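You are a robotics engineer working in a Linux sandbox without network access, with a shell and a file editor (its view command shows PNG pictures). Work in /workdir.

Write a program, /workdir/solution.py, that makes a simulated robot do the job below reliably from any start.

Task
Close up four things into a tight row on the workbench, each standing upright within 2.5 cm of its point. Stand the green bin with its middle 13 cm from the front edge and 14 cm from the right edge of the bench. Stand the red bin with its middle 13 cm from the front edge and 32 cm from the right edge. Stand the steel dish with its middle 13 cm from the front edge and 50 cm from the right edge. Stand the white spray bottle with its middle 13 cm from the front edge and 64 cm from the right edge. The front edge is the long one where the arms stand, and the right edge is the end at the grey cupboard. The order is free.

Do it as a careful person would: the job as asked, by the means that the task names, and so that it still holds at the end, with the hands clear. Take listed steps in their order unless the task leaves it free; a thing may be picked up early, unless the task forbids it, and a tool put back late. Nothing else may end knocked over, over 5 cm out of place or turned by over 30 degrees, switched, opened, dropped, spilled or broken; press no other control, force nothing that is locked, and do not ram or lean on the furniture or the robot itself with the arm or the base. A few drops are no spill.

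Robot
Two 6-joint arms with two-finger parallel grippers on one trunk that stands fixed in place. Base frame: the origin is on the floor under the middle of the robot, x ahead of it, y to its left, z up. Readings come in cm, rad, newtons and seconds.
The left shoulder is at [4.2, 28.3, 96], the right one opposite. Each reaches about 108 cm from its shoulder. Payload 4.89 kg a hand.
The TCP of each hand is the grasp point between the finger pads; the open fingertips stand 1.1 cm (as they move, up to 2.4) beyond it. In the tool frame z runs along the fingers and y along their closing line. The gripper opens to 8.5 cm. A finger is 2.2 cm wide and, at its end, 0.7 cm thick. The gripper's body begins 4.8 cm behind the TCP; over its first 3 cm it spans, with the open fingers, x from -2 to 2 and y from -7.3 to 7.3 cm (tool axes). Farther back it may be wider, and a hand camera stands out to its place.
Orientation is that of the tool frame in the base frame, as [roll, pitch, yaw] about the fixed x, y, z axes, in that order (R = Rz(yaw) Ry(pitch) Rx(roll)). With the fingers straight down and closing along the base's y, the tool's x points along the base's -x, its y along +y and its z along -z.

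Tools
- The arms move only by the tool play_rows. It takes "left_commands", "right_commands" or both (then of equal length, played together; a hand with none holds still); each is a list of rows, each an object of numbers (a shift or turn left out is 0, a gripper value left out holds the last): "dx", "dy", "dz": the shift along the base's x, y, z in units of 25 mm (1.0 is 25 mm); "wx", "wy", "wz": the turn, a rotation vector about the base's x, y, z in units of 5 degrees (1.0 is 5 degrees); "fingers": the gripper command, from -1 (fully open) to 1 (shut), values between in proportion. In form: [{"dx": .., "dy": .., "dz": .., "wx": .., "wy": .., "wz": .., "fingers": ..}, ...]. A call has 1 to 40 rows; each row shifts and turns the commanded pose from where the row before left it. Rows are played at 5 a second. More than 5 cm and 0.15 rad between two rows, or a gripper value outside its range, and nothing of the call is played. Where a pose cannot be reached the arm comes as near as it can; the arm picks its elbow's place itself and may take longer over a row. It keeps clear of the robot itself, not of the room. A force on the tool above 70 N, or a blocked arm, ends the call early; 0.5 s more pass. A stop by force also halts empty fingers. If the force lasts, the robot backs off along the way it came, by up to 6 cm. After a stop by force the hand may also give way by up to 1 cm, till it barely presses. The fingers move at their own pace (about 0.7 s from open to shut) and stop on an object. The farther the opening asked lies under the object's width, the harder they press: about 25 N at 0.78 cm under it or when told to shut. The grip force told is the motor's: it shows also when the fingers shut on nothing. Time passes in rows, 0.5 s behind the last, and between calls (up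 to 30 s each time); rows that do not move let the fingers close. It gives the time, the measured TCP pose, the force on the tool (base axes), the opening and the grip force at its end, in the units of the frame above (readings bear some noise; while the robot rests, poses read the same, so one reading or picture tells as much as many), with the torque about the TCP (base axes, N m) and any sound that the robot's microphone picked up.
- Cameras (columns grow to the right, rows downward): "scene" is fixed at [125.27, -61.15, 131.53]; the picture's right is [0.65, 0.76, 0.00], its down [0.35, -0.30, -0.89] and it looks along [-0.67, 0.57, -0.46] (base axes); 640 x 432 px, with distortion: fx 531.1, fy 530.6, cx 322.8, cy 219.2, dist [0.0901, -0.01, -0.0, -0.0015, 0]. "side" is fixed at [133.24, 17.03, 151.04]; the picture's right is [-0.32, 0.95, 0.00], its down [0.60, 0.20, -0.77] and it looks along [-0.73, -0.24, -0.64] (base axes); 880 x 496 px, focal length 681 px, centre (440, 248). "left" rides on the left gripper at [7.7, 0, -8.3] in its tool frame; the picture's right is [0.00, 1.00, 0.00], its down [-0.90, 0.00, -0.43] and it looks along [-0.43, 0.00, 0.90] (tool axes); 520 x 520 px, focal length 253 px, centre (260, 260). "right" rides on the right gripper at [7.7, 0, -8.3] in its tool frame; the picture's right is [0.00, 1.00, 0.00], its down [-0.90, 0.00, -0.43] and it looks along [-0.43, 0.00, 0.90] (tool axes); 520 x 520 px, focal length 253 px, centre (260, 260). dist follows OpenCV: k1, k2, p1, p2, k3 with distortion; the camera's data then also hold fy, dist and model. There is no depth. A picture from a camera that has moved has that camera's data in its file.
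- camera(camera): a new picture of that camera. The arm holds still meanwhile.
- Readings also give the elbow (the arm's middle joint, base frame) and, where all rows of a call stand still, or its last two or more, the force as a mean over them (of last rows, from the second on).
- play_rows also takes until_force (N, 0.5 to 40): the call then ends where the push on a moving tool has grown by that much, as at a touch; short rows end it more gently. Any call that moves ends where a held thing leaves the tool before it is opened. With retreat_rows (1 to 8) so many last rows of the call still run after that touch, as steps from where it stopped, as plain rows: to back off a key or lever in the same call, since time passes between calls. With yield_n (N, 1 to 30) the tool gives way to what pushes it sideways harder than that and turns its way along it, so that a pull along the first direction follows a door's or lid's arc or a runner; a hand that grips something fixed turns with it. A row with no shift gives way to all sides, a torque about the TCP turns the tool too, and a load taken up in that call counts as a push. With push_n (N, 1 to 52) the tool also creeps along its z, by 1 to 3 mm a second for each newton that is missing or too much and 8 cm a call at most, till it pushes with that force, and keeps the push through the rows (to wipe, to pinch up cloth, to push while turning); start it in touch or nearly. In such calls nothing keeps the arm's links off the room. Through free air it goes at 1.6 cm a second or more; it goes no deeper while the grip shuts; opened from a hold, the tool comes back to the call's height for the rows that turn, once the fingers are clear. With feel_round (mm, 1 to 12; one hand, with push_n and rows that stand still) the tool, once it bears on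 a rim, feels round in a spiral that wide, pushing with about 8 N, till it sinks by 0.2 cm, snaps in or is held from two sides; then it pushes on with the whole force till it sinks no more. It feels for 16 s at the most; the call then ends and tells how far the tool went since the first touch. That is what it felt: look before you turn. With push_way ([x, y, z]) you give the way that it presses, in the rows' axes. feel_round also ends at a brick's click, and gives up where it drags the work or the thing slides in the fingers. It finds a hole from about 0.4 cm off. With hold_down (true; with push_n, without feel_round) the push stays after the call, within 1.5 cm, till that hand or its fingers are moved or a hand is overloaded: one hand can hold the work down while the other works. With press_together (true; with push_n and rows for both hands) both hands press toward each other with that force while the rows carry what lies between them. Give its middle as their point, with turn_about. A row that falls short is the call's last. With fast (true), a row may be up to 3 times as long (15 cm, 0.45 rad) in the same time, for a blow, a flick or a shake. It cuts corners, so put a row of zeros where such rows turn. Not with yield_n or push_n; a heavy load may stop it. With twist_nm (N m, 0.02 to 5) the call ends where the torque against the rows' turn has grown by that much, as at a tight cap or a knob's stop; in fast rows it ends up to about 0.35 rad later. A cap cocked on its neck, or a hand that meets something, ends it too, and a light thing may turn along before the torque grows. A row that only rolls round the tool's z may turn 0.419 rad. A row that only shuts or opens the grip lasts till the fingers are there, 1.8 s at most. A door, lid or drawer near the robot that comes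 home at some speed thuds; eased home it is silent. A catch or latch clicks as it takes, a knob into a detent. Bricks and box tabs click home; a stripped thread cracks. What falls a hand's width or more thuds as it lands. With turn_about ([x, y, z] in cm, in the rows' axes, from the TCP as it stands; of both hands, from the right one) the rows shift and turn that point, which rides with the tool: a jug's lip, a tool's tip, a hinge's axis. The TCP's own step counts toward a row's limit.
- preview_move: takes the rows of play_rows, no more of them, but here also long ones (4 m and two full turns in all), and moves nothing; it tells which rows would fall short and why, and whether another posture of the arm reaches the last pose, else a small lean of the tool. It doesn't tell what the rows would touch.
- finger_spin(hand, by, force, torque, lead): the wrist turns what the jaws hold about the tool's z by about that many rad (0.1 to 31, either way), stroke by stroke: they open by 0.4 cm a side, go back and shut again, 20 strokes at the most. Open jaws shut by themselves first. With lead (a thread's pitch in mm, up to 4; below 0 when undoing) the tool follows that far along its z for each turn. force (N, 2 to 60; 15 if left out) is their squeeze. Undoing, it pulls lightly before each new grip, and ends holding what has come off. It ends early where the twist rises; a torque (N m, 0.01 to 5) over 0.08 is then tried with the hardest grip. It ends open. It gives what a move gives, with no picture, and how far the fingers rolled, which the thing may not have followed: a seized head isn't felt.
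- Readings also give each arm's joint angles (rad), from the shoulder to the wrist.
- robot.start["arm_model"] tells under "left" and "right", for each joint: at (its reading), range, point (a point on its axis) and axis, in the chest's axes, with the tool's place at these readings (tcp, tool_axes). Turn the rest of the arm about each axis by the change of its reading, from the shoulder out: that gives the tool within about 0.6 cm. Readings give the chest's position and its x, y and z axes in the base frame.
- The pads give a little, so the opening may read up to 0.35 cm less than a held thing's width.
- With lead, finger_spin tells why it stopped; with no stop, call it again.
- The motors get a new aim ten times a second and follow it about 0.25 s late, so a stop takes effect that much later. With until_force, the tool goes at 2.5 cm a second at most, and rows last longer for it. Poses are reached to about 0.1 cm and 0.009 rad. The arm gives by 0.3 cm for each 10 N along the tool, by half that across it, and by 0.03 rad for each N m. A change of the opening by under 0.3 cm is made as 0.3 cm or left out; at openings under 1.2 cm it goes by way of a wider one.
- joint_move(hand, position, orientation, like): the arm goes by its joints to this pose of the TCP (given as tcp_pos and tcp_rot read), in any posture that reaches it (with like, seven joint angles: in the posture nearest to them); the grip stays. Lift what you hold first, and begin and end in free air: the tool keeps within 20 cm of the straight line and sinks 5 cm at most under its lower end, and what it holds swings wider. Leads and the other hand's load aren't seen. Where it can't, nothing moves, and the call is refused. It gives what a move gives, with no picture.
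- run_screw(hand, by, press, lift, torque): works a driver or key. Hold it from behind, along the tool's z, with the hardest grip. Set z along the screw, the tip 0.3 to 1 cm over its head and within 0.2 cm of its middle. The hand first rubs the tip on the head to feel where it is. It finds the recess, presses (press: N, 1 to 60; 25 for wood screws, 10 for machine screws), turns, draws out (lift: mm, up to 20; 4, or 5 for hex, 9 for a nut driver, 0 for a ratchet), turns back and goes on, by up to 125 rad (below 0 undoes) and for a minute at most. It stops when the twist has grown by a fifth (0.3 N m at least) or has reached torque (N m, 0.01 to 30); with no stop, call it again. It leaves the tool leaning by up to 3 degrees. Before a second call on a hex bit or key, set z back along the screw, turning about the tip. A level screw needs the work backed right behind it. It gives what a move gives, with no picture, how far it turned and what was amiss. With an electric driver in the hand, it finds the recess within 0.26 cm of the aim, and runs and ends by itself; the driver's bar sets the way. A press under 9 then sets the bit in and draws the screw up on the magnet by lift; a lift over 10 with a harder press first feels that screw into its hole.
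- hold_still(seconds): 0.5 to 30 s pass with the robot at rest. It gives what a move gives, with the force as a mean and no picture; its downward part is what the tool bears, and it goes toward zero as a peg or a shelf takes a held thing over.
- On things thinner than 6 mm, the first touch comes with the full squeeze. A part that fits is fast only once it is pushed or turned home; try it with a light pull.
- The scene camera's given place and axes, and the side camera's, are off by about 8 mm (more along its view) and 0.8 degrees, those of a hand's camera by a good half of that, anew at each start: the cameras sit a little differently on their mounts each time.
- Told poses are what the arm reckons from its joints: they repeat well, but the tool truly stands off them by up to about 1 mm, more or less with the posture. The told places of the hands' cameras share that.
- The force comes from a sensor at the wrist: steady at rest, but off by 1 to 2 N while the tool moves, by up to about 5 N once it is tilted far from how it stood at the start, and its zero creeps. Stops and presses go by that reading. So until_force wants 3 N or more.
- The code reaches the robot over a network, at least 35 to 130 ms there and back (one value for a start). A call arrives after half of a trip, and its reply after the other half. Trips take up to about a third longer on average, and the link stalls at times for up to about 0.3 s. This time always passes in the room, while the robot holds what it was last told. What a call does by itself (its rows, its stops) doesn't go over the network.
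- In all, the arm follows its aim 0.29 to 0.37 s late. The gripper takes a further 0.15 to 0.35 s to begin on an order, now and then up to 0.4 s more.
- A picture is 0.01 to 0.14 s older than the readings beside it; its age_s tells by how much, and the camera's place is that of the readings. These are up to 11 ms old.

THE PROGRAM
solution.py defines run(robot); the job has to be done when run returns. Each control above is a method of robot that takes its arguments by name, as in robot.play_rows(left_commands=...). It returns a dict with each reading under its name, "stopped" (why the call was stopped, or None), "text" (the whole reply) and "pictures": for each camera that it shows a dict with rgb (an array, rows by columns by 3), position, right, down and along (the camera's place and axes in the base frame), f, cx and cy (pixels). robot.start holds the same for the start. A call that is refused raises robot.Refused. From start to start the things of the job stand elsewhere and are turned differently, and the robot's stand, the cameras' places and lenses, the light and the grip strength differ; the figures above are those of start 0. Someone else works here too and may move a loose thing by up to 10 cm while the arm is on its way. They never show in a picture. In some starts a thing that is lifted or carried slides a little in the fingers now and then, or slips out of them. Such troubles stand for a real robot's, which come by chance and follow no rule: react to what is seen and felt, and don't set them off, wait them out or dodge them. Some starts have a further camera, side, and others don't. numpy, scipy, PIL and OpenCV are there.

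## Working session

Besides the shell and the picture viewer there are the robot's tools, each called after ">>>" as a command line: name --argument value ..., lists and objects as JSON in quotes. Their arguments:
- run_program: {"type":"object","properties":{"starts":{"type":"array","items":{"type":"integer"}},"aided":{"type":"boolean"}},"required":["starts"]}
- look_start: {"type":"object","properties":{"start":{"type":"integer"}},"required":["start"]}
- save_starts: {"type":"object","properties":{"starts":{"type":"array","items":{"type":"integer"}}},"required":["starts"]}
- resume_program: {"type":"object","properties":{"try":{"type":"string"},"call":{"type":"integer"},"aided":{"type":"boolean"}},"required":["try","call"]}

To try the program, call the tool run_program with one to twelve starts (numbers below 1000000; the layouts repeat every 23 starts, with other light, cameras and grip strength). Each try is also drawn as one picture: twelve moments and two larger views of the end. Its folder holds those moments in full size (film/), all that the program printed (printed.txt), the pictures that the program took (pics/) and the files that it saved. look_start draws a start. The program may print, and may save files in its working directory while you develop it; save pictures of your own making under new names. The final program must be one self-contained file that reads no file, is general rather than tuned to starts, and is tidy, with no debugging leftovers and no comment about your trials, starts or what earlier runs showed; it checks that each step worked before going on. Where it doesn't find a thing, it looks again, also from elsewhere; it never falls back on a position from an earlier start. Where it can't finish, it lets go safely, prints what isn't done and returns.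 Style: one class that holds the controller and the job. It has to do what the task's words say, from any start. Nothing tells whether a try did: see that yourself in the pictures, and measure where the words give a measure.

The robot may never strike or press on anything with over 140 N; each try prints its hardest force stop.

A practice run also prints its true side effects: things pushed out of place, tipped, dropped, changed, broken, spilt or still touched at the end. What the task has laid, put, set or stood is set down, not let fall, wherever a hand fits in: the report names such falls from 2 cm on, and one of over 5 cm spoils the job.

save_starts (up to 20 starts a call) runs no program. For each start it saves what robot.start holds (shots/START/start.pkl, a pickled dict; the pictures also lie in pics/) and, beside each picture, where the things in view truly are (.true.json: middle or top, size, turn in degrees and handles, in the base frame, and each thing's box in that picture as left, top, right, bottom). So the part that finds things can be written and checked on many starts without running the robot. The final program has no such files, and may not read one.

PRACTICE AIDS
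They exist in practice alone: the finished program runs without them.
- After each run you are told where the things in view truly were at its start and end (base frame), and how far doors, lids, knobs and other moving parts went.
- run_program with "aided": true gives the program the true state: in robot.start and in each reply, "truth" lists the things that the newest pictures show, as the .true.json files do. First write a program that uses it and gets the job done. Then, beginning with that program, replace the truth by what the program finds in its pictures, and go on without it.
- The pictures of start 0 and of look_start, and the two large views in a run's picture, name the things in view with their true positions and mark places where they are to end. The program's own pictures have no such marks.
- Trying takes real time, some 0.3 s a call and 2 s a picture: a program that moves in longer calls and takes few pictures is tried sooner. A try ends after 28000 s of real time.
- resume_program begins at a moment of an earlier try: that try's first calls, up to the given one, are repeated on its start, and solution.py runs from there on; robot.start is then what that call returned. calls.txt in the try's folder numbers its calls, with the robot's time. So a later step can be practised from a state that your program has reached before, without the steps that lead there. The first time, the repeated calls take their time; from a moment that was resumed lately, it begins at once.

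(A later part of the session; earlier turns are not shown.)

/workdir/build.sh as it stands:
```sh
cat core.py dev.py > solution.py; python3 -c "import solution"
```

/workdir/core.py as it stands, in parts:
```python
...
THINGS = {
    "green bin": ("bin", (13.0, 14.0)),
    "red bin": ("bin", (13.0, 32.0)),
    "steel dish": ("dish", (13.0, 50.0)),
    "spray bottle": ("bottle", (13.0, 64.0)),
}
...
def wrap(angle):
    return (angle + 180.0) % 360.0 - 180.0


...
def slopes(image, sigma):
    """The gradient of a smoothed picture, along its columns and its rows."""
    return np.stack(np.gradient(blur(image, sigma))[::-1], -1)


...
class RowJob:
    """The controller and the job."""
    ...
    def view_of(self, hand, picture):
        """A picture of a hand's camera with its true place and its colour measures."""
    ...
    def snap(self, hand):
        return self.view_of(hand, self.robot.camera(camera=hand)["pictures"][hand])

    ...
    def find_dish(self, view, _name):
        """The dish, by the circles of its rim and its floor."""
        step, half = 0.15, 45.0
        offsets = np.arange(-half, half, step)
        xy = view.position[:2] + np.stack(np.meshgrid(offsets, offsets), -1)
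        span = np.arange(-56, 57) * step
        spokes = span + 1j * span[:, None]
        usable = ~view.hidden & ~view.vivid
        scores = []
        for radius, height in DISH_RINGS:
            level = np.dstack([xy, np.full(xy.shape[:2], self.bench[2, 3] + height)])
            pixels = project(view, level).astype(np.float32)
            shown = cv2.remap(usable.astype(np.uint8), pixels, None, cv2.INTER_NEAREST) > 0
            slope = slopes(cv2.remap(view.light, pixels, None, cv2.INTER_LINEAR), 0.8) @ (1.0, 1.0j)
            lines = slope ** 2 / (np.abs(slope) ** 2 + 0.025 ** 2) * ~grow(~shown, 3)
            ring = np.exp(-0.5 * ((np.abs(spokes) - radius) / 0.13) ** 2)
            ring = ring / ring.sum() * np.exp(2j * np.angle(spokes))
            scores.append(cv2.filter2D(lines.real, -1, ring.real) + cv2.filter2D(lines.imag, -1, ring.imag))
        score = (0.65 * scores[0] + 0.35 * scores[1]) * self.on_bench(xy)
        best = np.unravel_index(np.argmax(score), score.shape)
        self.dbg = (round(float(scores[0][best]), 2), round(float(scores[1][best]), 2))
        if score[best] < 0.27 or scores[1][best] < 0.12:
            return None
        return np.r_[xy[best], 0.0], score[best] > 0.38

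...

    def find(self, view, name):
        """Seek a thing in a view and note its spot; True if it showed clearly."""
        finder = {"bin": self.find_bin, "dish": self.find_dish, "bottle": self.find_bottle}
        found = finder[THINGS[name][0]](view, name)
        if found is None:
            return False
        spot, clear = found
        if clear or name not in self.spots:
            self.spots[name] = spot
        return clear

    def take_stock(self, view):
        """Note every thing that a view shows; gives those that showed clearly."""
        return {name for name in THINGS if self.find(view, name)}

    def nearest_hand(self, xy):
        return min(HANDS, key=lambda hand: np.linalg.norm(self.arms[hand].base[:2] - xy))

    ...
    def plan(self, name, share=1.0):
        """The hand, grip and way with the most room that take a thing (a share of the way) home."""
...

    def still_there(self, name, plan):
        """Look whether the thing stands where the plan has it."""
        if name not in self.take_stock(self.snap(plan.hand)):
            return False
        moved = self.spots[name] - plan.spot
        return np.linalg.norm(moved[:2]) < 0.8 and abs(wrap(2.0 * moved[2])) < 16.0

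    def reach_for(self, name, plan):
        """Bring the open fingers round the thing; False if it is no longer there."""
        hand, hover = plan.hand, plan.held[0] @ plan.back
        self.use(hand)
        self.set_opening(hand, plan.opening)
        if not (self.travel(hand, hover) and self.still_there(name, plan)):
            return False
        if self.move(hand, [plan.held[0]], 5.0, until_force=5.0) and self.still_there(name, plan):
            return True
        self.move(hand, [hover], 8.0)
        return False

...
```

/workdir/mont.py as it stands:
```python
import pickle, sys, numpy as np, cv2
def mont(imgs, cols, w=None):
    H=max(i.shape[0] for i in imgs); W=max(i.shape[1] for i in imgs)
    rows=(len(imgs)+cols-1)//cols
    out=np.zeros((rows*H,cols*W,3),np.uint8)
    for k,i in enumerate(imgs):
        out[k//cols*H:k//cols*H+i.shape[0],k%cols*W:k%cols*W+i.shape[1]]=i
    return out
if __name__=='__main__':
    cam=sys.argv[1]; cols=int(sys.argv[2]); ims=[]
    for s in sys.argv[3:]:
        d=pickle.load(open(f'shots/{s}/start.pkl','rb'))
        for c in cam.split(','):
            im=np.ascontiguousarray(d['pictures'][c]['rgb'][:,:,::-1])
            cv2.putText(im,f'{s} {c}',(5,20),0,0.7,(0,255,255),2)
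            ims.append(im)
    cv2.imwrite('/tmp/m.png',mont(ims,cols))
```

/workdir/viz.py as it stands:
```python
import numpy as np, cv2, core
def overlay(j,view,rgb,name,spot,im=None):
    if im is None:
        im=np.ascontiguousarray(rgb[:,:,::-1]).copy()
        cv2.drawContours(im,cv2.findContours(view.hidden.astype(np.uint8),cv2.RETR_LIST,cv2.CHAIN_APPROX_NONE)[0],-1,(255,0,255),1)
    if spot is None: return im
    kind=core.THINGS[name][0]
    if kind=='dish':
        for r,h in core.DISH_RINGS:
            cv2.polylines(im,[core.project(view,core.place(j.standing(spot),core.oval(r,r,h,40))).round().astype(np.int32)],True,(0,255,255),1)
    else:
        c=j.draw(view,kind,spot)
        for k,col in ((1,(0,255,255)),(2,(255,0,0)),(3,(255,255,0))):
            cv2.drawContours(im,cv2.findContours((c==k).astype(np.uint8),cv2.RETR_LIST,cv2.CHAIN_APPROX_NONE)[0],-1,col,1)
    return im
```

```bash
cd /workdir; head -32 runs/004_start0/printed.txt | cut -c1-220; grep -n -A16 "PLAN red" runs/004_start0/printed.txt | head -40 | cut -c1-220
cat > vlog.py <<'E'
import pickle, sys, numpy as np, cv2, core
from types import SimpleNamespace
from viz import overlay
from mont import mont
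def load(run):
    return pickle.load(open(f'{run}/log.pkl','rb'))
def job(L,k):
    e=L['log'][k]; j=core.RowJob(SimpleNamespace(start=L['start'])); j.state=e['state']; j.bench=e['bench'].copy(); j.mount_error=e['mount']; j.spots=dict(e['spots'])
    p=dict(e['pic']); p['rgb']=cv2.imdecode(p['rgb'],1)
    return j,j.view_of(e['hand'],p),p['rgb']
def finder(j,n): return {'bin':j.find_bin,'dish':j.find_dish,'bottle':j.find_bottle}[core.THINGS[n][0]]
if __name__=='__main__':
    L=load(sys.argv[1]); ims=[]
    for k in map(int,sys.argv[3:]):
        j,v,rgb=job(L,k); im=overlay(j,v,rgb,None,None); txt=str(k)
        for n in core.THINGS:
            r=finder(j,n)(v,n)
            if r: overlay(j,v,rgb,n,r[0],im); txt+=f" {n[:2]}{'C' if r[1] else 'r'}"
        cv2.putText(im,txt,(5,20),0,0.6,(0,255,255),2); ims.append(im)
    cv2.imwrite('/tmp/m1.png',mont(ims,int(sys.argv[2])))
E
```

```text
BENCH [ 59.95 -56.05  77.85] -0.27 {'left': [-0.66, 0.46, 0.08], 'right': [0.31, 0.23, -0.19]}
view 7 right t=16.3: green [ 75.7 -35.1   0. ] err [-0.2 -0. ]; red b [ 69.5  -8.2 360.4] err [ 0. -0.]
view 8 right t=19.8: green [ 75.8 -35.3  -0.2] err [-0.1 -0.2]; red b [69.3 -8.3 -0.3] err [-0.2 -0.1]; steel [77.6 15.6  0. ] err [0.3 0.1]
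BENCH [ 59.94 -56.07  77.85] -0.14 {'left': [-0.66, 0.46, 0.08], 'right': [0.31, 0.23, -0.19]}
view 9 right t=23.6: green [ 75.9 -35.1 359.9] err [-0.  0.]
PLAN green bin right score=2.8 open=4.5 at [ 76.2 -42.4  88.5] rpy [ 2.  0. -0.] -> [ 73.3 -49.4  88.5] end [ 73.  -42.1 359.9]
  t=26.1 right rows=1 {} pos=[79.49, -35.29, 113.58] F=[0.5, 0.6, 0.5] T=[-0.13, 0.09, 0.0] w=4.54 g=0.1 stop=None []
view 10 right t=29.4: 
  t=35.0 right rows=1 {} pos=[79.64, -35.09, 113.53] F=[0.3, -0.1, -0.1] T=[-0.01, 0.06, 0.01] w=8.53 g=0.1 stop=None []
view 11 right t=35.0: green [ 75.8 -35.1   0. ] err [-0.1  0. ]
PLAN green bin right score=2.8 open=4.5 at [ 76.1 -42.4  88.5] rpy [2. 0. 0.] -> [ 73.3 -49.4  88.5] end [ 73.  -42.1  -0.1]
  t=37.5 right rows=1 {} pos=[79.64, -35.09, 113.53] F=[0.2, -0.2, -0.1] T=[0.0, 0.04, 0.01] w=4.54 g=0.0 stop=None []
view 12 right t=40.8: 
  t=46.3 right rows=1 {} pos=[79.54, -35.14, 113.58] F=[-0.7, 0.3, -1.3] T=[-0.08, -0.08, 0.03] w=8.53 g=0.0 stop=None []
view 13 right t=46.3: green [ 75.8 -35.   -0.4] err [-0.1  0.1]
PLAN green bin right score=2.8 open=4.5 at [ 76.  -42.3  88.5] rpy [ 2.  0. -0.] -> [ 73.3 -49.4  88.5] end [ 73.  -42.1  -0.1]
  t=48.9 right rows=1 {} pos=[79.54, -35.14, 113.58] F=[-0.5, -0.1, -0.9] T=[-0.02, -0.06, 0.03] w=4.54 g=0.0 stop=None []
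view 14 right t=52.1: 
  t=57.7 right rows=1 {} pos=[79.53, -35.03, 113.61] F=[0.0, -0.6, 0.0] T=[0.05, -0.02, 0.0] w=8.53 g=0.0 stop=None []
view 15 right t=57.7: green [ 75.8 -35.1 360.1] err [-0.1  0. ]
view 16 right t=60.1: green [ 75.8 -35.1  -0.1] err [-0.1  0. ]
PLAN green bin right score=2.8 open=4.5 at [ 76.1 -42.4  88.5] rpy [ 2.  0. -0.] -> [ 73.3 -49.4  88.5] end [ 73.  -42.1  -0.1]
  t=62.6 right rows=1 {} pos=[79.6, -35.2, 113.49] F=[0.9, 0.9, 0.4] T=[-0.15, 0.16, 0.01] w=4.54 g=0.0 stop=None []
view 17 right t=65.9: 
  t=71.3 right rows=1 {} pos=[79.54, -35.07, 113.61] F=[0.5, 0.2, 0.7] T=[-0.05, 0.08, 0.01] w=8.53 g=0.1 stop=None []
view 18 right t=71.3: green [ 75.8 -35.   -0.1] err [-0.1  0.1]
PLAN green bin right score=2.8 open=4.5 at [ 76.1 -42.3  88.5] rpy [ 2.  0. -0.] -> [ 73.3 -49.4  88.5] end [ 73.  -42.1  -0.1]
  t=73.8 right rows=1 {} pos=[79.54, -35.06, 113.61] F=[0.6, 0.2, 0.9] T=[-0.04, 0.1, 0.01] w=4.54 g=0.1 stop=None []
view 19 right t=77.0: 
  t=82.7 right rows=1 {} pos=[79.55, -35.03, 113.56] F=[0.7, -0.4, -0.2] T=[0.0, 0.08, 0.01] w=8.53 g=0.0 stop=None []
view 20 right t=82.7: green [ 75.8 -35.1 359.9] err [-0.1  0. ]
PLAN green bin right score=2.8 open=4.5 at [ 76.1 -42.4  88.5] rpy [ 2.  0. -0.] -> [ 73.3 -49.4  88.5] end [ 73.  -42.1 359.9]
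118:PLAN red bin right score=2.7 open=4.5 at [69.7 -0.9 88.5] rpy [-2.  0. -0.] -> [ 71.9 -10.5  88.5] end [ 71.5 -17.8 359.9]
119-  t=283.0 right rows=1 {} pos=[72.99, -8.31, 113.49] F=[1.5, 1.1, -0.3] T=[-0.18, 0.21, 0.02] w=4.54 g=0.0 stop=None []
120-view 59 right t=286.2: steel [77.3 15.7  0. ] err [-0.   0.2]
121-  t=291.9 right rows=1 {} pos=[73.09, -8.14, 113.56] F=[0.4, 1.1, -0.3] T=[-0.19, 0.07, 0.03] w=8.53 g=0.1 stop=None []
122-view 60 right t=291.9: green [ 75.7 -35.1 359.4] err [-0.2 -0. ]; red b [ 72.2 -15.9 359.4] err [-0.3 -0. ]; steel [77.6 15.5  0. ] err [ 0.3 -0. ]
123-view 61 left t=300.4: steel [77.4 15.5  0. ] err [0.1 0. ]; spray [81.2 30.1  0.8] err [0.3 0.2]
124-PLAN steel dish left score=2.5 open=4.5 at [71.2 19.1 81.8] rpy [-11.   0.  60.] -> [68.6  6.2 81.8] end [74.8  2.6 59.9]
125-  t=303.1 left rows=1 {} pos=[79.45, 15.54, 113.52] F=[0.2, 0.7, 0.7] T=[-0.1, 0.05, 0.01] w=4.54 g=0.0 stop=None []
126-view 62 left t=307.9: steel [77.1 15.4  0. ] err [-0.2 -0.1]
127-  t=311.8 left rows=8 {'until_force': 5.0} pos=[71.23, 19.18, 81.82] F=[0.0, 0.4, 1.2] T=[-0.04, 0.07, 0.01] w=4.54 g=0.1 stop=None []
128-view 63 left t=311.8: 
129-  t=320.6 left rows=1 {} pos=[78.95, 15.43, 113.52] F=[0.0, 0.4, 0.8] T=[-0.05, 0.01, 0.01] w=8.53 g=0.1 stop=None []
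130-view 64 left t=320.6: steel [77.4 15.5  0. ] err [ 0.1 -0. ]; spray [81.2 30.1  0.2] err [0.3 0.2]
131-PLAN steel dish left score=2.5 open=4.5 at [71.2 19.1 81.8] rpy [-11.   0.  60.] -> [68.6  6.1 81.8] end [74.8  2.5 59.9]
132-  t=323.2 left rows=1 {} pos=[78.95, 15.43, 113.52] F=[0.1, 0.2, 1.0] T=[-0.02, 0.02, 0.01] w=4.54 g=0.0 stop=None []
133-view 65 left t=328.0: steel [77.2 15.5  0. ] err [-0.1 -0. ]
134-  t=332.0 left rows=8 {'until_force': 5.0} pos=[71.17, 19.11, 81.84] F=[0.0, 0.4, 1.1] T=[-0.04, 0.06, 0.02] w=4.54 g=0.1 stop=None []
```

```bash
cd /workdir; python3 vlog.py runs/004_start0 3 9 10 59 61 62 63
```

```text
(no output)
```

View /tmp/m1.png

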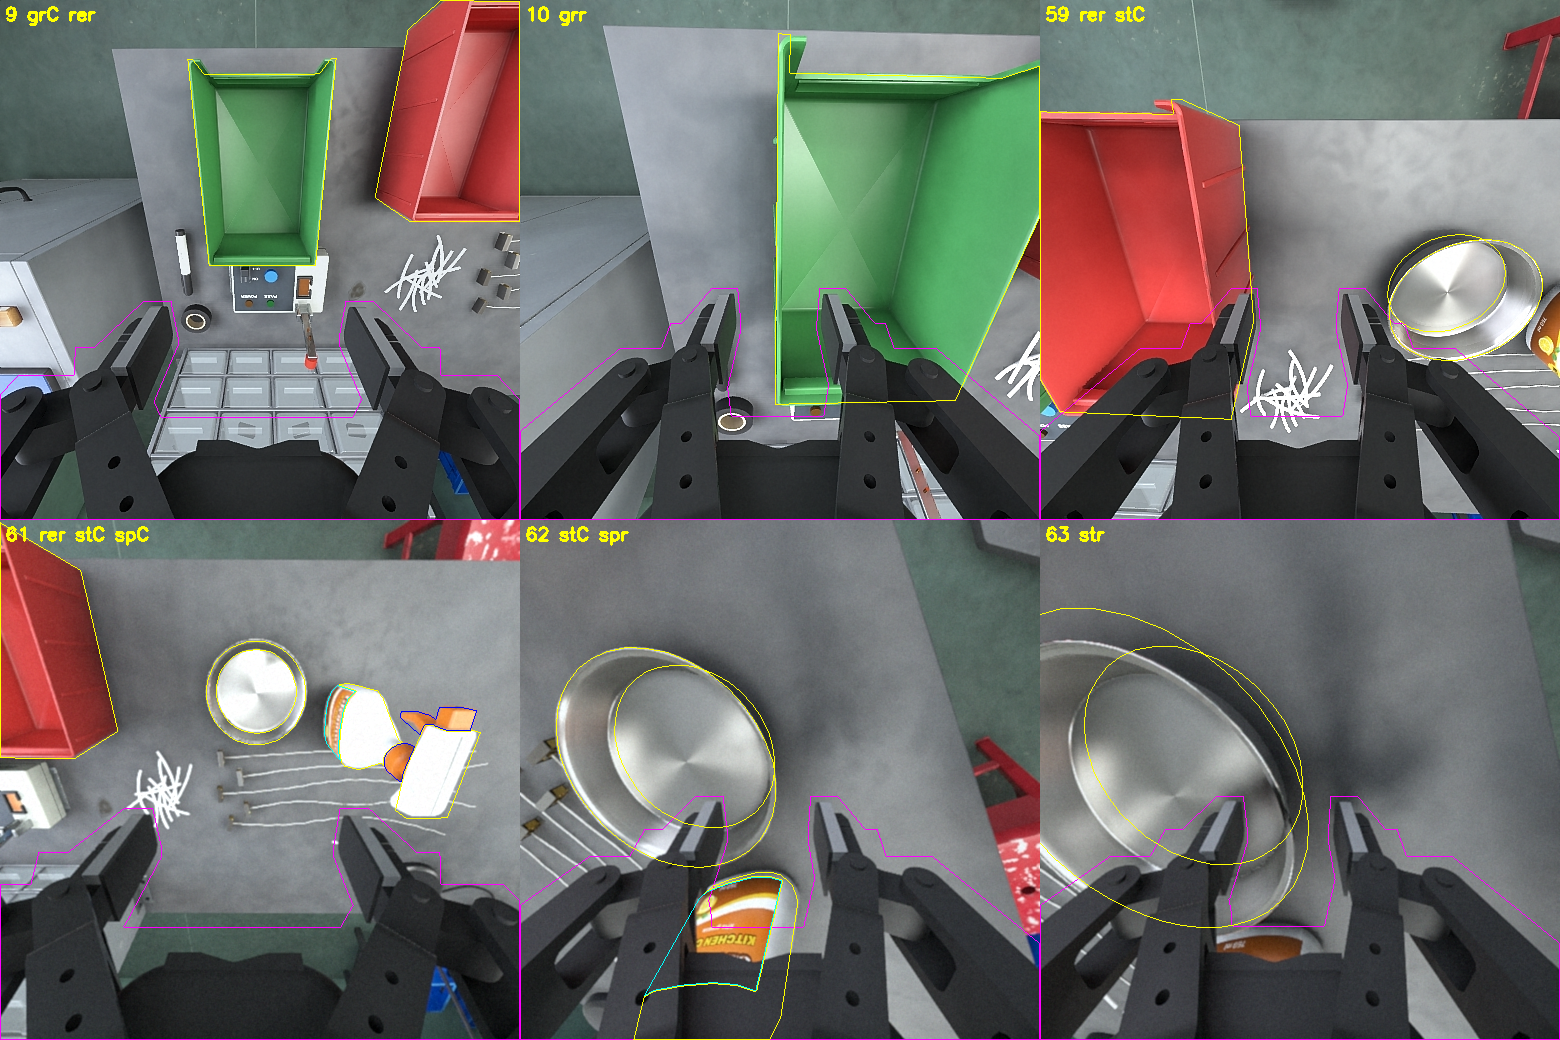

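```bash
cd /workdir; cat > ed.py <<'E'
class Ed:
    def __init__(s,f='core.py'): s.f=f; s.s=open(f).read()
    def rep(s,a,b):
        assert s.s.count(a)==1,(s.s.count(a),a)
        s.s=s.s.replace(a,b)
    def between(s,a,b,new):
        assert s.s.count(a)==1,(s.s.count(a),a)
        i=s.s.index(a); k=s.s.index(b,i)
        s.s=s.s[:i]+new+s.s[k:]
    def save(s): open(s.f,'w').write(s.s)
E
python3 - <<'E'
from ed import Ed
e=Ed()
e.rep("""            slope = slopes(cv2.remap(view.light, pixels, None, cv2.INTER_LINEAR), 0.8) @ (1.0, 1.0j)
""","""            light = cv2.remap(view.light, pixels, None, cv2.INTER_LINEAR)
            slope = (slopes(light, 0.7) - slopes(light, 2.5)) @ (1.0, 1.0j)
""")
e.between("    def find(self, view, name):","    def nearest_hand",'''    def find(self, view, name):
        """A thing's spot in a view and whether it showed clearly, or None."""
        finder = {"bin": self.find_bin, "dish": self.find_dish, "bottle": self.find_bottle}
        return finder[THINGS[name][0]](view, name)

    def take_stock(self, view, names=THINGS):
        """Note the things that a view shows; gives those that showed clearly."""
        seen = set()
        for name in names:
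            spot, clear = self.find(view, name) or (None, False)
            if clear:
                seen.add(name)
            if clear or (spot is not None and name not in self.spots):
                self.spots[name] = spot
        return seen

''')
e.between("    def still_there(self","    def reach_for",'''    def still_there(self, name, plan):
        """Look from close by whether the thing stands where the plan has it."""
        found = self.find(self.snap(plan.hand), name)
        if found is None:
            return False
        moved = found[0] - plan.spot
        return np.linalg.norm(moved[:2]) < 1.2 and abs(wrap(2.0 * moved[2])) < 20.0

''')
e.save()
e=Ed('dev.py')
e.rep("    def reach_for","""    def find(s, view, name):
        s.found = super().find(view, name); return s.found
    def still_there(s, name, plan):
        ok = super().still_there(name, plan)
        print(f"view {len(s.log)-1} check {name}: {ok}", s.found and np.round(s.found[0]-plan.spot, 1), getattr(s, 'dbg', '') if name[0] == 's' else '')
        return ok
    def reach_for""")
e.save()
E
cat > t1.py <<'E'
from vlog import *
L=load('runs/004_start0')
for k in (59,61,62,63,65,66,123,126,129):
    j,v,rgb=job(L,k); r=j.find_dish(v,''); print(k,r and np.round(r[0][:2]-(77.3,15.5),2),j.dbg)
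E
python3 t1.py; sh build.sh
```

```text
59 [0.14 0.32] (0.42, 0.48)
61 [0.12 0.03] (0.68, 0.73)
62 [-0.01  0.06] (0.52, 0.44)
63 [ 0.16 -0.24] (0.26, 0.3)
65 [-0.05 -0.  ] (0.51, 0.44)
66 [ 0.16 -0.26] (0.26, 0.31)
123 [ 0.05 -0.35] (0.26, 0.31)
126 [ 0.1  -0.32] (0.26, 0.3)
129 [-0.01 -0.2 ] (0.27, 0.3)
```

>>> run_program --starts '[0]' --aided true

```text
start 0: the program ran to its end; ended at 533 s after 279 calls; force stops 0; side effects: none; picture: runs/005_start0/film.png
truly, at the start (base frame, cm): green parts bin middle [75.9, -35.1, 84.2], turned -90.0 degrees; workbench middle [95.8, 89.2, 39.0], turned -90.0 degrees; red parts bin middle [69.5, -8.2, 84.2], turned -90.0 degrees; steel parts dish middle [77.3, 15.5, 80.1], turned -8.0 degrees; cleaner spray middle [80.9, 29.9, 91.5], turned 0.0 degrees; cleaner spray trigger middle [77.2, 29.9, 100.5], turned to -0.0 degrees (shut 0.0, open 20.0); lead wire middle [87.9, 32.4, 78.2]; thermostat middle [88.5, 9.1, 78.9], turned 2.0 degrees; thermostat middle [92.3, 12.4, 78.9], turned 7.0 degrees; lead wire middle [90.9, 35.7, 78.2]; lead wire middle [94.5, 31.7, 78.2]
truly, at the end (base frame, cm): green parts bin middle [73.0, -42.1, 84.3], turned -90.0 degrees; workbench middle [95.8, 89.2, 39.0], turned -90.0 degrees; red parts bin middle [73.2, -24.1, 84.3], turned -90.0 degrees; steel parts dish middle [74.4, 17.5, 80.1], turned -7.0 degrees; cleaner spray middle [80.9, 29.9, 91.5], turned 0.0 degrees; cleaner spray trigger middle [77.2, 29.9, 100.5], turned to -0.0 degrees (shut 0.0, open 20.0)
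truly, parts that move: cleaner spray trigger turns from 0 (shut) to 20 (open) degrees: -0 at the start, -0 to -0 on the way, -0 at the end; tester power switch slides from 0 (shut) to 18 (open) mm: 0 at the start, 0 to 0 on the way, 0 at the end; test key slides from 0 (shut) to 4 (open) mm: -0 at the start, -0 to -0 on the way, -0 at the end; probe arm turns from -3 (shut) to 100 (open) degrees: 100 at the start, 100 to 100 on the way, 100 at the end; top third small parts cabinet drawer slides from 0 (shut) to 125 (open) mm: 0 at the start, 0 to 0 on the way, 0 at the end; top second small parts cabinet drawer slides from 0 (shut) to 125 (open) mm: 0 at the start, 0 to 0 on the way, 0 at the end
True [-0.2 -0.   0. ] (0.51, 0.41)
  t=472.3 left rows=8 {'until_force': 5.0} pos=[68.92, 20.6, 81.72] F=[0.1, 0.9, 1.2] T=[-0.12, 0.09, 0.01] w=4.46 g=0.0 stop=None []
view 76 check steel dish: False None (0.25, 0.28)
  t=481.1 left rows=1 {} pos=[77.03, 16.98, 113.52] F=[-0.1, 0.8, 0.6] T=[-0.09, 0.01, 0.0] w=8.53 g=0.1 stop=None []
view 77 left t=481.1: steel [75.2 17.1  0. ] err [0.1 0.1]; spray [81.2 30.1  0.1] err [0.3 0.2]
PLAN steel dish left score=2.5 open=4.5 at [69.  20.7 81.7] rpy [-11.   0.  60.] -> [66.8 -2.5 81.7] end [73.1 -6.1 59.9]
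  t=483.6 left rows=1 {} pos=[77.03, 16.98, 113.52] F=[-0.1, 0.7, 0.7] T=[-0.08, 0.01, 0.01] w=4.46 g=0.1 stop=None []
view 78 check steel dish: True [-0.3 -0.1  0. ] (0.53, 0.4)
  t=491.7 left rows=8 {'until_force': 5.0} pos=[69.0, 20.78, 81.75] F=[-0.3, 0.2, 0.9] T=[-0.03, 0.02, 0.05] w=4.46 g=0.0 stop=None []
view 79 check steel dish: True [ 0.  -0.4  0. ] (0.26, 0.29)
  load -1.0 [-0.08, 0.05, 0.04]
  t=494.8 left rows=1 {} pos=[69.12, 20.69, 82.04] F=[-0.2, -0.7, 5.3] T=[-0.37, -0.5, -0.08] w=0.76 g=24.8 stop=None []
  t=496.4 left rows=4 {} pos=[68.9, 20.74, 83.17] F=[2.7, -1.2, 2.7] T=[-0.3, -0.34, -0.03] w=0.5 g=23.2 stop=None []
  load -2.9 [-0.33, -0.34, -0.03]
  t=499.1 left rows=5 {'until_force': 7.0} pos=[68.86, 20.78, 83.04] F=[-0.6, 0.4, 3.1] T=[-0.25, -0.34, -0.02] w=0.5 g=23.5 stop=stopped in row 4 (left hand): the force on the tool changed by as much as was asked; the commanded pose now lies on the row's line, as far along as the tool got []
  t=500.7 left rows=1 {} pos=[68.81, 20.82, 82.93] F=[-0.1, 0.5, 0.6] T=[-0.05, 0.04, 0.0] w=4.46 g=0.0 stop=None []
  t=508.9 left rows=1 {} pos=[76.98, 17.14, 113.46] F=[-0.3, 0.9, 0.8] T=[-0.12, -0.04, 0.01] w=8.5 g=0.1 stop=None []
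view 80 left t=508.9: steel [74.5 17.6  0. ] err [0.1 0.1]; spray [81.3 30.1  0.1] err [0.4 0.2]
view 81 right t=516.1: green [ 72.9 -42.1  -0.5] err [-0.1  0. ]; red b [ 73.3 -24.2 360. ] err [ 0.1 -0.1]
view 82 right t=519.3: green [ 72.9 -42.1  -0.5] err [-0.1  0. ]; red b [ 73.2 -24.2  -0.1] err [-0.  -0.1]
view 83 left t=526.8: steel [74.6 17.6  0. ] err [0.2 0.1]; spray [81.3 30.   0.1] err [0.4 0.1]
view 84 left t=529.2: steel [74.4 17.4  0. ] err [ 0.  -0.1]; spray [81.2 30.1  1.2] err [0.3 0.2]
done: the green bin stands 0.1 cm from its point
done: the red bin stands 0.2 cm from its point
not done: the steel dish stands 23.5 cm from its point
not done: the spray bottle stands 23.6 cm from its point
cpu 38.089020136
```

```bash
cd /workdir; sed -n 5,62p runs/005_start0/printed.txt | cut -c1-170; grep "load\|g=2" runs/005_start0/printed.txt | tail -22 | cut -c1-150
```

```text
view 9 right t=23.4: green [ 75.8 -35.1  -0.3] err [-0.1  0. ]
PLAN green bin right score=2.8 open=4.5 at [ 76.1 -42.4  88.4] rpy [ 2.  0. -0.] -> [ 73.3 -49.4  88.4] end [ 73.  -42.1  -0.1]
  t=25.9 right rows=1 {} pos=[79.56, -35.38, 113.47] F=[0.3, 0.5, 0.7] T=[-0.08, 0.05, 0.02] w=4.54 g=0.0 stop=None []
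view 10 check green bin: True [ 0.   0.  -0.2] 
  t=33.2 right rows=9 {'until_force': 5.0} pos=[76.06, -42.42, 88.51] F=[0.2, 0.7, -0.2] T=[-0.13, 0.06, 0.03] w=4.54 g=0.1 stop=None []
view 11 check green bin: False [ 1.900e+00 -1.000e-01  1.792e+02] 
  t=40.7 right rows=1 {} pos=[79.51, -35.11, 113.48] F=[0.5, 0.1, 0.7] T=[-0.04, 0.06, 0.0] w=8.53 g=0.1 stop=None []
view 12 right t=40.7: green [ 75.8 -35.1 359.9] err [-0.1  0. ]
PLAN green bin right score=2.8 open=4.5 at [ 76.1 -42.4  88.4] rpy [ 2.  0. -0.] -> [ 73.3 -49.4  88.4] end [ 73.  -42.1 359.9]
  t=43.2 right rows=1 {} pos=[79.51, -35.11, 113.48] F=[0.6, -0.6, 0.4] T=[0.06, 0.07, 0.01] w=4.54 g=0.0 stop=None []
view 13 check green bin: True [ 0.   0.  -0.4] 
  t=50.4 right rows=9 {'until_force': 5.0} pos=[76.16, -42.4, 88.52] F=[-0.5, 0.9, 0.7] T=[-0.16, -0.08, 0.03] w=4.54 g=0.1 stop=None []
view 14 check green bin: False [   2.     0.  -180.8] 
  t=57.9 right rows=1 {} pos=[79.58, -35.19, 113.48] F=[0.7, 0.5, 0.0] T=[-0.11, 0.08, 0.01] w=8.53 g=0.1 stop=None []
view 15 right t=57.9: green [ 75.8 -35.1  -0.1] err [-0.1  0. ]
PLAN green bin right score=2.8 open=4.5 at [ 76.1 -42.4  88.4] rpy [ 2.  0. -0.] -> [ 73.3 -49.4  88.4] end [ 73.  -42.1  -0.1]
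  t=60.4 right rows=1 {} pos=[79.58, -35.19, 113.48] F=[0.7, 0.5, 0.2] T=[-0.09, 0.09, 0.01] w=4.54 g=0.0 stop=None []
view 16 check green bin: True [  0.    0.  359.8] 
  t=67.7 right rows=9 {'until_force': 5.0} pos=[76.07, -42.42, 88.5] F=[0.9, 0.9, 0.8] T=[-0.16, 0.12, 0.0] w=4.54 g=0.0 stop=None []
view 17 check green bin: False [ 1.900e+00 -1.000e-01  1.792e+02] 
  t=75.1 right rows=1 {} pos=[79.54, -35.0, 113.38] F=[0.4, -0.1, 0.3] T=[-0.01, 0.06, 0.0] w=8.53 g=0.1 stop=None []
view 18 right t=75.1: green [ 75.9 -35.1  -0.1] err [-0.  0.]
view 19 right t=77.5: green [ 75.8 -35.1  -0.1] err [-0.1  0. ]
PLAN green bin right score=2.8 open=4.5 at [ 76.1 -42.4  88.4] rpy [ 2.  0. -0.] -> [ 73.3 -49.4  88.4] end [ 73.  -42.1  -0.1]
  t=80.0 right rows=1 {} pos=[79.61, -35.11, 113.5] F=[0.6, 0.6, 0.1] T=[-0.12, 0.08, 0.0] w=4.54 g=0.1 stop=None []
view 20 check green bin: True [-0.   0.  -0.3] 
  t=87.3 right rows=9 {'until_force': 5.0} pos=[76.11, -42.47, 88.43] F=[0.2, 0.0, 0.2] T=[-0.01, 0.02, 0.03] w=4.54 g=0.0 stop=None []
view 21 check green bin: True [-0.  -0.1 -1. ] 
  load -0.6 [-0.03, -0.03, 0.02]
  t=90.6 right rows=1 {} pos=[76.11, -42.47, 88.41] F=[-0.6, 0.2, -0.1] T=[-0.17, -0.22, 0.07] w=0.29 g=21.0 stop=None []
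  t=92.4 right rows=4 {} pos=[76.14, -42.37, 89.94] F=[1.1, 0.7, -4.2] T=[-0.34, 0.18, 0.02] w=0.29 g=20.4 stop=None []
  load 4.2 [-0.31, 0.1, 0.0]
  t=96.7 right rows=10 {} pos=[73.26, -49.36, 89.99] F=[0.6, 0.2, -3.4] T=[-0.3, 0.08, 0.03] w=0.29 g=20.4 stop=None []
  t=98.7 right rows=6 {'until_force': 7.0} pos=[73.24, -49.39, 88.41] F=[0.2, 0.7, 2.6] T=[-0.36, 0.09, 0.02] w=0.29 g=21.2 stop=None []
  t=100.8 right rows=1 {} pos=[73.23, -49.39, 88.41] F=[0.1, 0.7, 0.7] T=[-0.13, 0.01, 0.01] w=4.46 g=0.1 stop=None []
  t=107.8 right rows=1 {} pos=[76.79, -42.04, 113.5] F=[0.6, -0.1, -0.5] T=[-0.03, 0.07, 0.02] w=8.5 g=0.1 stop=None []
view 22 right t=107.8: green [ 73.  -42.1  -0.2] err [-0.  0.]
view 23 right t=111.8: red b [69.3 -8.2 -0.1] err [-0.2 -0. ]; steel [77.8 15.8  0. ] err [0.5 0.3]
PLAN red bin right score=2.7 open=4.5 at [69.7 -0.9 88.4] rpy [-2.  0. -0.] -> [ 73.3 -16.8  88.4] end [ 73.  -24.1  -0.1]
  t=114.4 right rows=1 {} pos=[73.05, -8.31, 113.37] F=[0.4, 0.2, 0.1] T=[-0.06, 0.05, 0.01] w=4.46 g=0.0 stop=None []
view 24 check red bin: False [  1.8  -5.7 359.1] 
  t=123.0 right rows=1 {} pos=[73.14, -8.19, 113.48] F=[-0.2, 0.7, 0.1] T=[-0.13, -0.04, 0.01] w=8.5 g=0.0 stop=None []
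view 25 right t=123.0: red b [ 72.2 -17.1 360. ] err [-0.2 -0.1]; steel [77.8 15.8  0. ] err [0.5 0.3]
PLAN red bin right score=2.8 open=4.5 at [72.5 -9.8 88.4] rpy [-2.  0. -0.] -> [ 73.3 -16.8  88.4] end [ 73.  -24.1 359.9]
  t=125.5 right rows=1 {} pos=[73.14, -8.19, 113.48] F=[-0.1, 0.8, -0.1] T=[-0.13, -0.02, 0.01] w=4.46 g=0.1 stop=None []
view 26 check red bin: True [-1.0e-01  2.0e-01 -3.6e+02] 
  t=132.4 right rows=9 {'until_force': 5.0} pos=[72.51, -9.7, 88.5] F=[-0.2, 0.5, 0.4] T=[-0.08, -0.03, 0.03] w=4.46 g=0.0 stop=None []
view 27 check red bin: True [-0.000e+00  2.000e-01 -3.596e+02] 
  load -0.6 [-0.08, 0.07, 0.03]
  t=135.8 right rows=1 {} pos=[72.51, -9.7, 88.49] F=[0.7, 0.8, 0.2] T=[0.06, -0.22, 0.09] w=0.29 g=20.9 stop=None []
  t=137.5 right rows=4 {} pos=[72.5, -9.84, 89.93] F=[1.0, 0.8, -4.4] T=[0.1, 0.17, -0.03] w=0.29 g=20.9 stop=None []
  load 4.4 [0.14, 0.14, -0.02]
  t=141.6 right rows=10 {} pos=[73.34, -16.76, 89.98] F=[1.1, 0.5, -3.5] T=[0.15, 0.19, 0.03] w=0.29 g=20.6 stop=None []
  t=143.7 right rows=6 {'until_force': 7.0} pos=[73.35, -16.73, 88.47] F=[0.6, 0.4, 1.0] T=[0.13, 0.29, 0.02] w=0.29 g=20.9 stop=stopped in row 6 (right hand): the force 
  t=145.3 right rows=1 {} pos=[73.36, -16.73, 88.47] F=[0.4, 0.0, 0.2] T=[-0.02, 0.06, 0.0] w=4.46 g=0.1 stop=None []
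  t=152.5 right rows=1 {} pos=[76.79, -24.06, 113.44] F=[0.5, 1.3, -0.1] T=[-0.2, 0.11, 0.02] w=8.5 g=0.1 stop=None []
view 28 right t=152.5: green [ 72.9 -42.1  -0.5] err [-0.1  0. ]; red b [ 73.2 -24.2  -0.1] err [-0.  -0.1]
view 29 left t=160.4: steel [77.4 15.5  0. ] err [0.1 0. ]; spray [81.3 30.1 -0.4] err [0.4 0.2]
  load -2.7 [-0.25, -0.41, -0.03]
  t=178.5 left rows=5 {'until_force': 7.0} pos=[71.09, 19.16, 82.96] F=[1.6, -0.7, 2.2] T=[-0.28, -0.37, 0.0] w=0.5 g=23.2 stop=stopped in row 4 (left
  load -1.1 [0.0, 0.08, 0.03]
  t=204.8 left rows=1 {} pos=[70.75, 19.43, 82.03] F=[-1.6, -0.3, 5.9] T=[-0.39, -0.47, -0.14] w=0.76 g=24.7 stop=None []
  t=206.4 left rows=4 {} pos=[70.7, 19.5, 83.11] F=[1.4, -1.2, 2.5] T=[-0.33, -0.31, -0.1] w=0.5 g=23.7 stop=None []
  load -2.3 [-0.3, -0.31, -0.1]
  t=209.1 left rows=5 {'until_force': 7.0} pos=[70.63, 19.52, 82.97] F=[1.0, -0.3, 2.8] T=[-0.28, -0.26, -0.04] w=0.5 g=23.6 stop=stopped in row 4 (le
  load -1.1 [-0.11, 0.05, 0.0]
  t=254.8 left rows=1 {} pos=[70.24, 19.81, 82.04] F=[1.0, -0.2, 5.2] T=[-0.34, -0.49, -0.01] w=0.72 g=23.8 stop=None []
  t=256.4 left rows=4 {} pos=[70.14, 19.92, 83.12] F=[2.5, -0.3, 2.7] T=[-0.25, -0.36, 0.03] w=0.5 g=23.4 stop=None []
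  load -2.9 [-0.26, -0.37, 0.03]
  t=259.1 left rows=5 {'until_force': 7.0} pos=[70.1, 19.94, 83.02] F=[0.6, -0.2, 3.7] T=[-0.33, -0.38, -0.02] w=0.5 g=23.9 stop=stopped in row 4 (lef
  load -1.3 [-0.01, 0.09, 0.01]
  t=304.6 left rows=1 {} pos=[69.68, 20.31, 81.99] F=[1.6, -0.6, 4.8] T=[-0.38, -0.48, -0.03] w=0.76 g=25.2 stop=None []
  t=306.2 left rows=4 {} pos=[69.54, 20.37, 83.11] F=[2.0, -0.7, 2.5] T=[-0.27, -0.37, 0.0] w=0.5 g=23.7 stop=None []
  load -2.6 [-0.29, -0.41, -0.03]
  t=308.9 left rows=5 {'until_force': 7.0} pos=[69.51, 20.36, 82.97] F=[0.4, -0.4, 2.8] T=[-0.23, -0.3, -0.01] w=0.5 g=23.7 stop=stopped in row 4 (lef
  load -1.0 [-0.08, 0.05, 0.04]
  t=494.8 left rows=1 {} pos=[69.12, 20.69, 82.04] F=[-0.2, -0.7, 5.3] T=[-0.37, -0.5, -0.08] w=0.76 g=24.8 stop=None []
  t=496.4 left rows=4 {} pos=[68.9, 20.74, 83.17] F=[2.7, -1.2, 2.7] T=[-0.3, -0.34, -0.03] w=0.5 g=23.2 stop=None []
  load -2.9 [-0.33, -0.34, -0.03]
  t=499.1 left rows=5 {'until_force': 7.0} pos=[68.86, 20.78, 83.04] F=[-0.6, 0.4, 3.1] T=[-0.25, -0.34, -0.02] w=0.5 g=23.5 stop=stopped in row 4 (le
```

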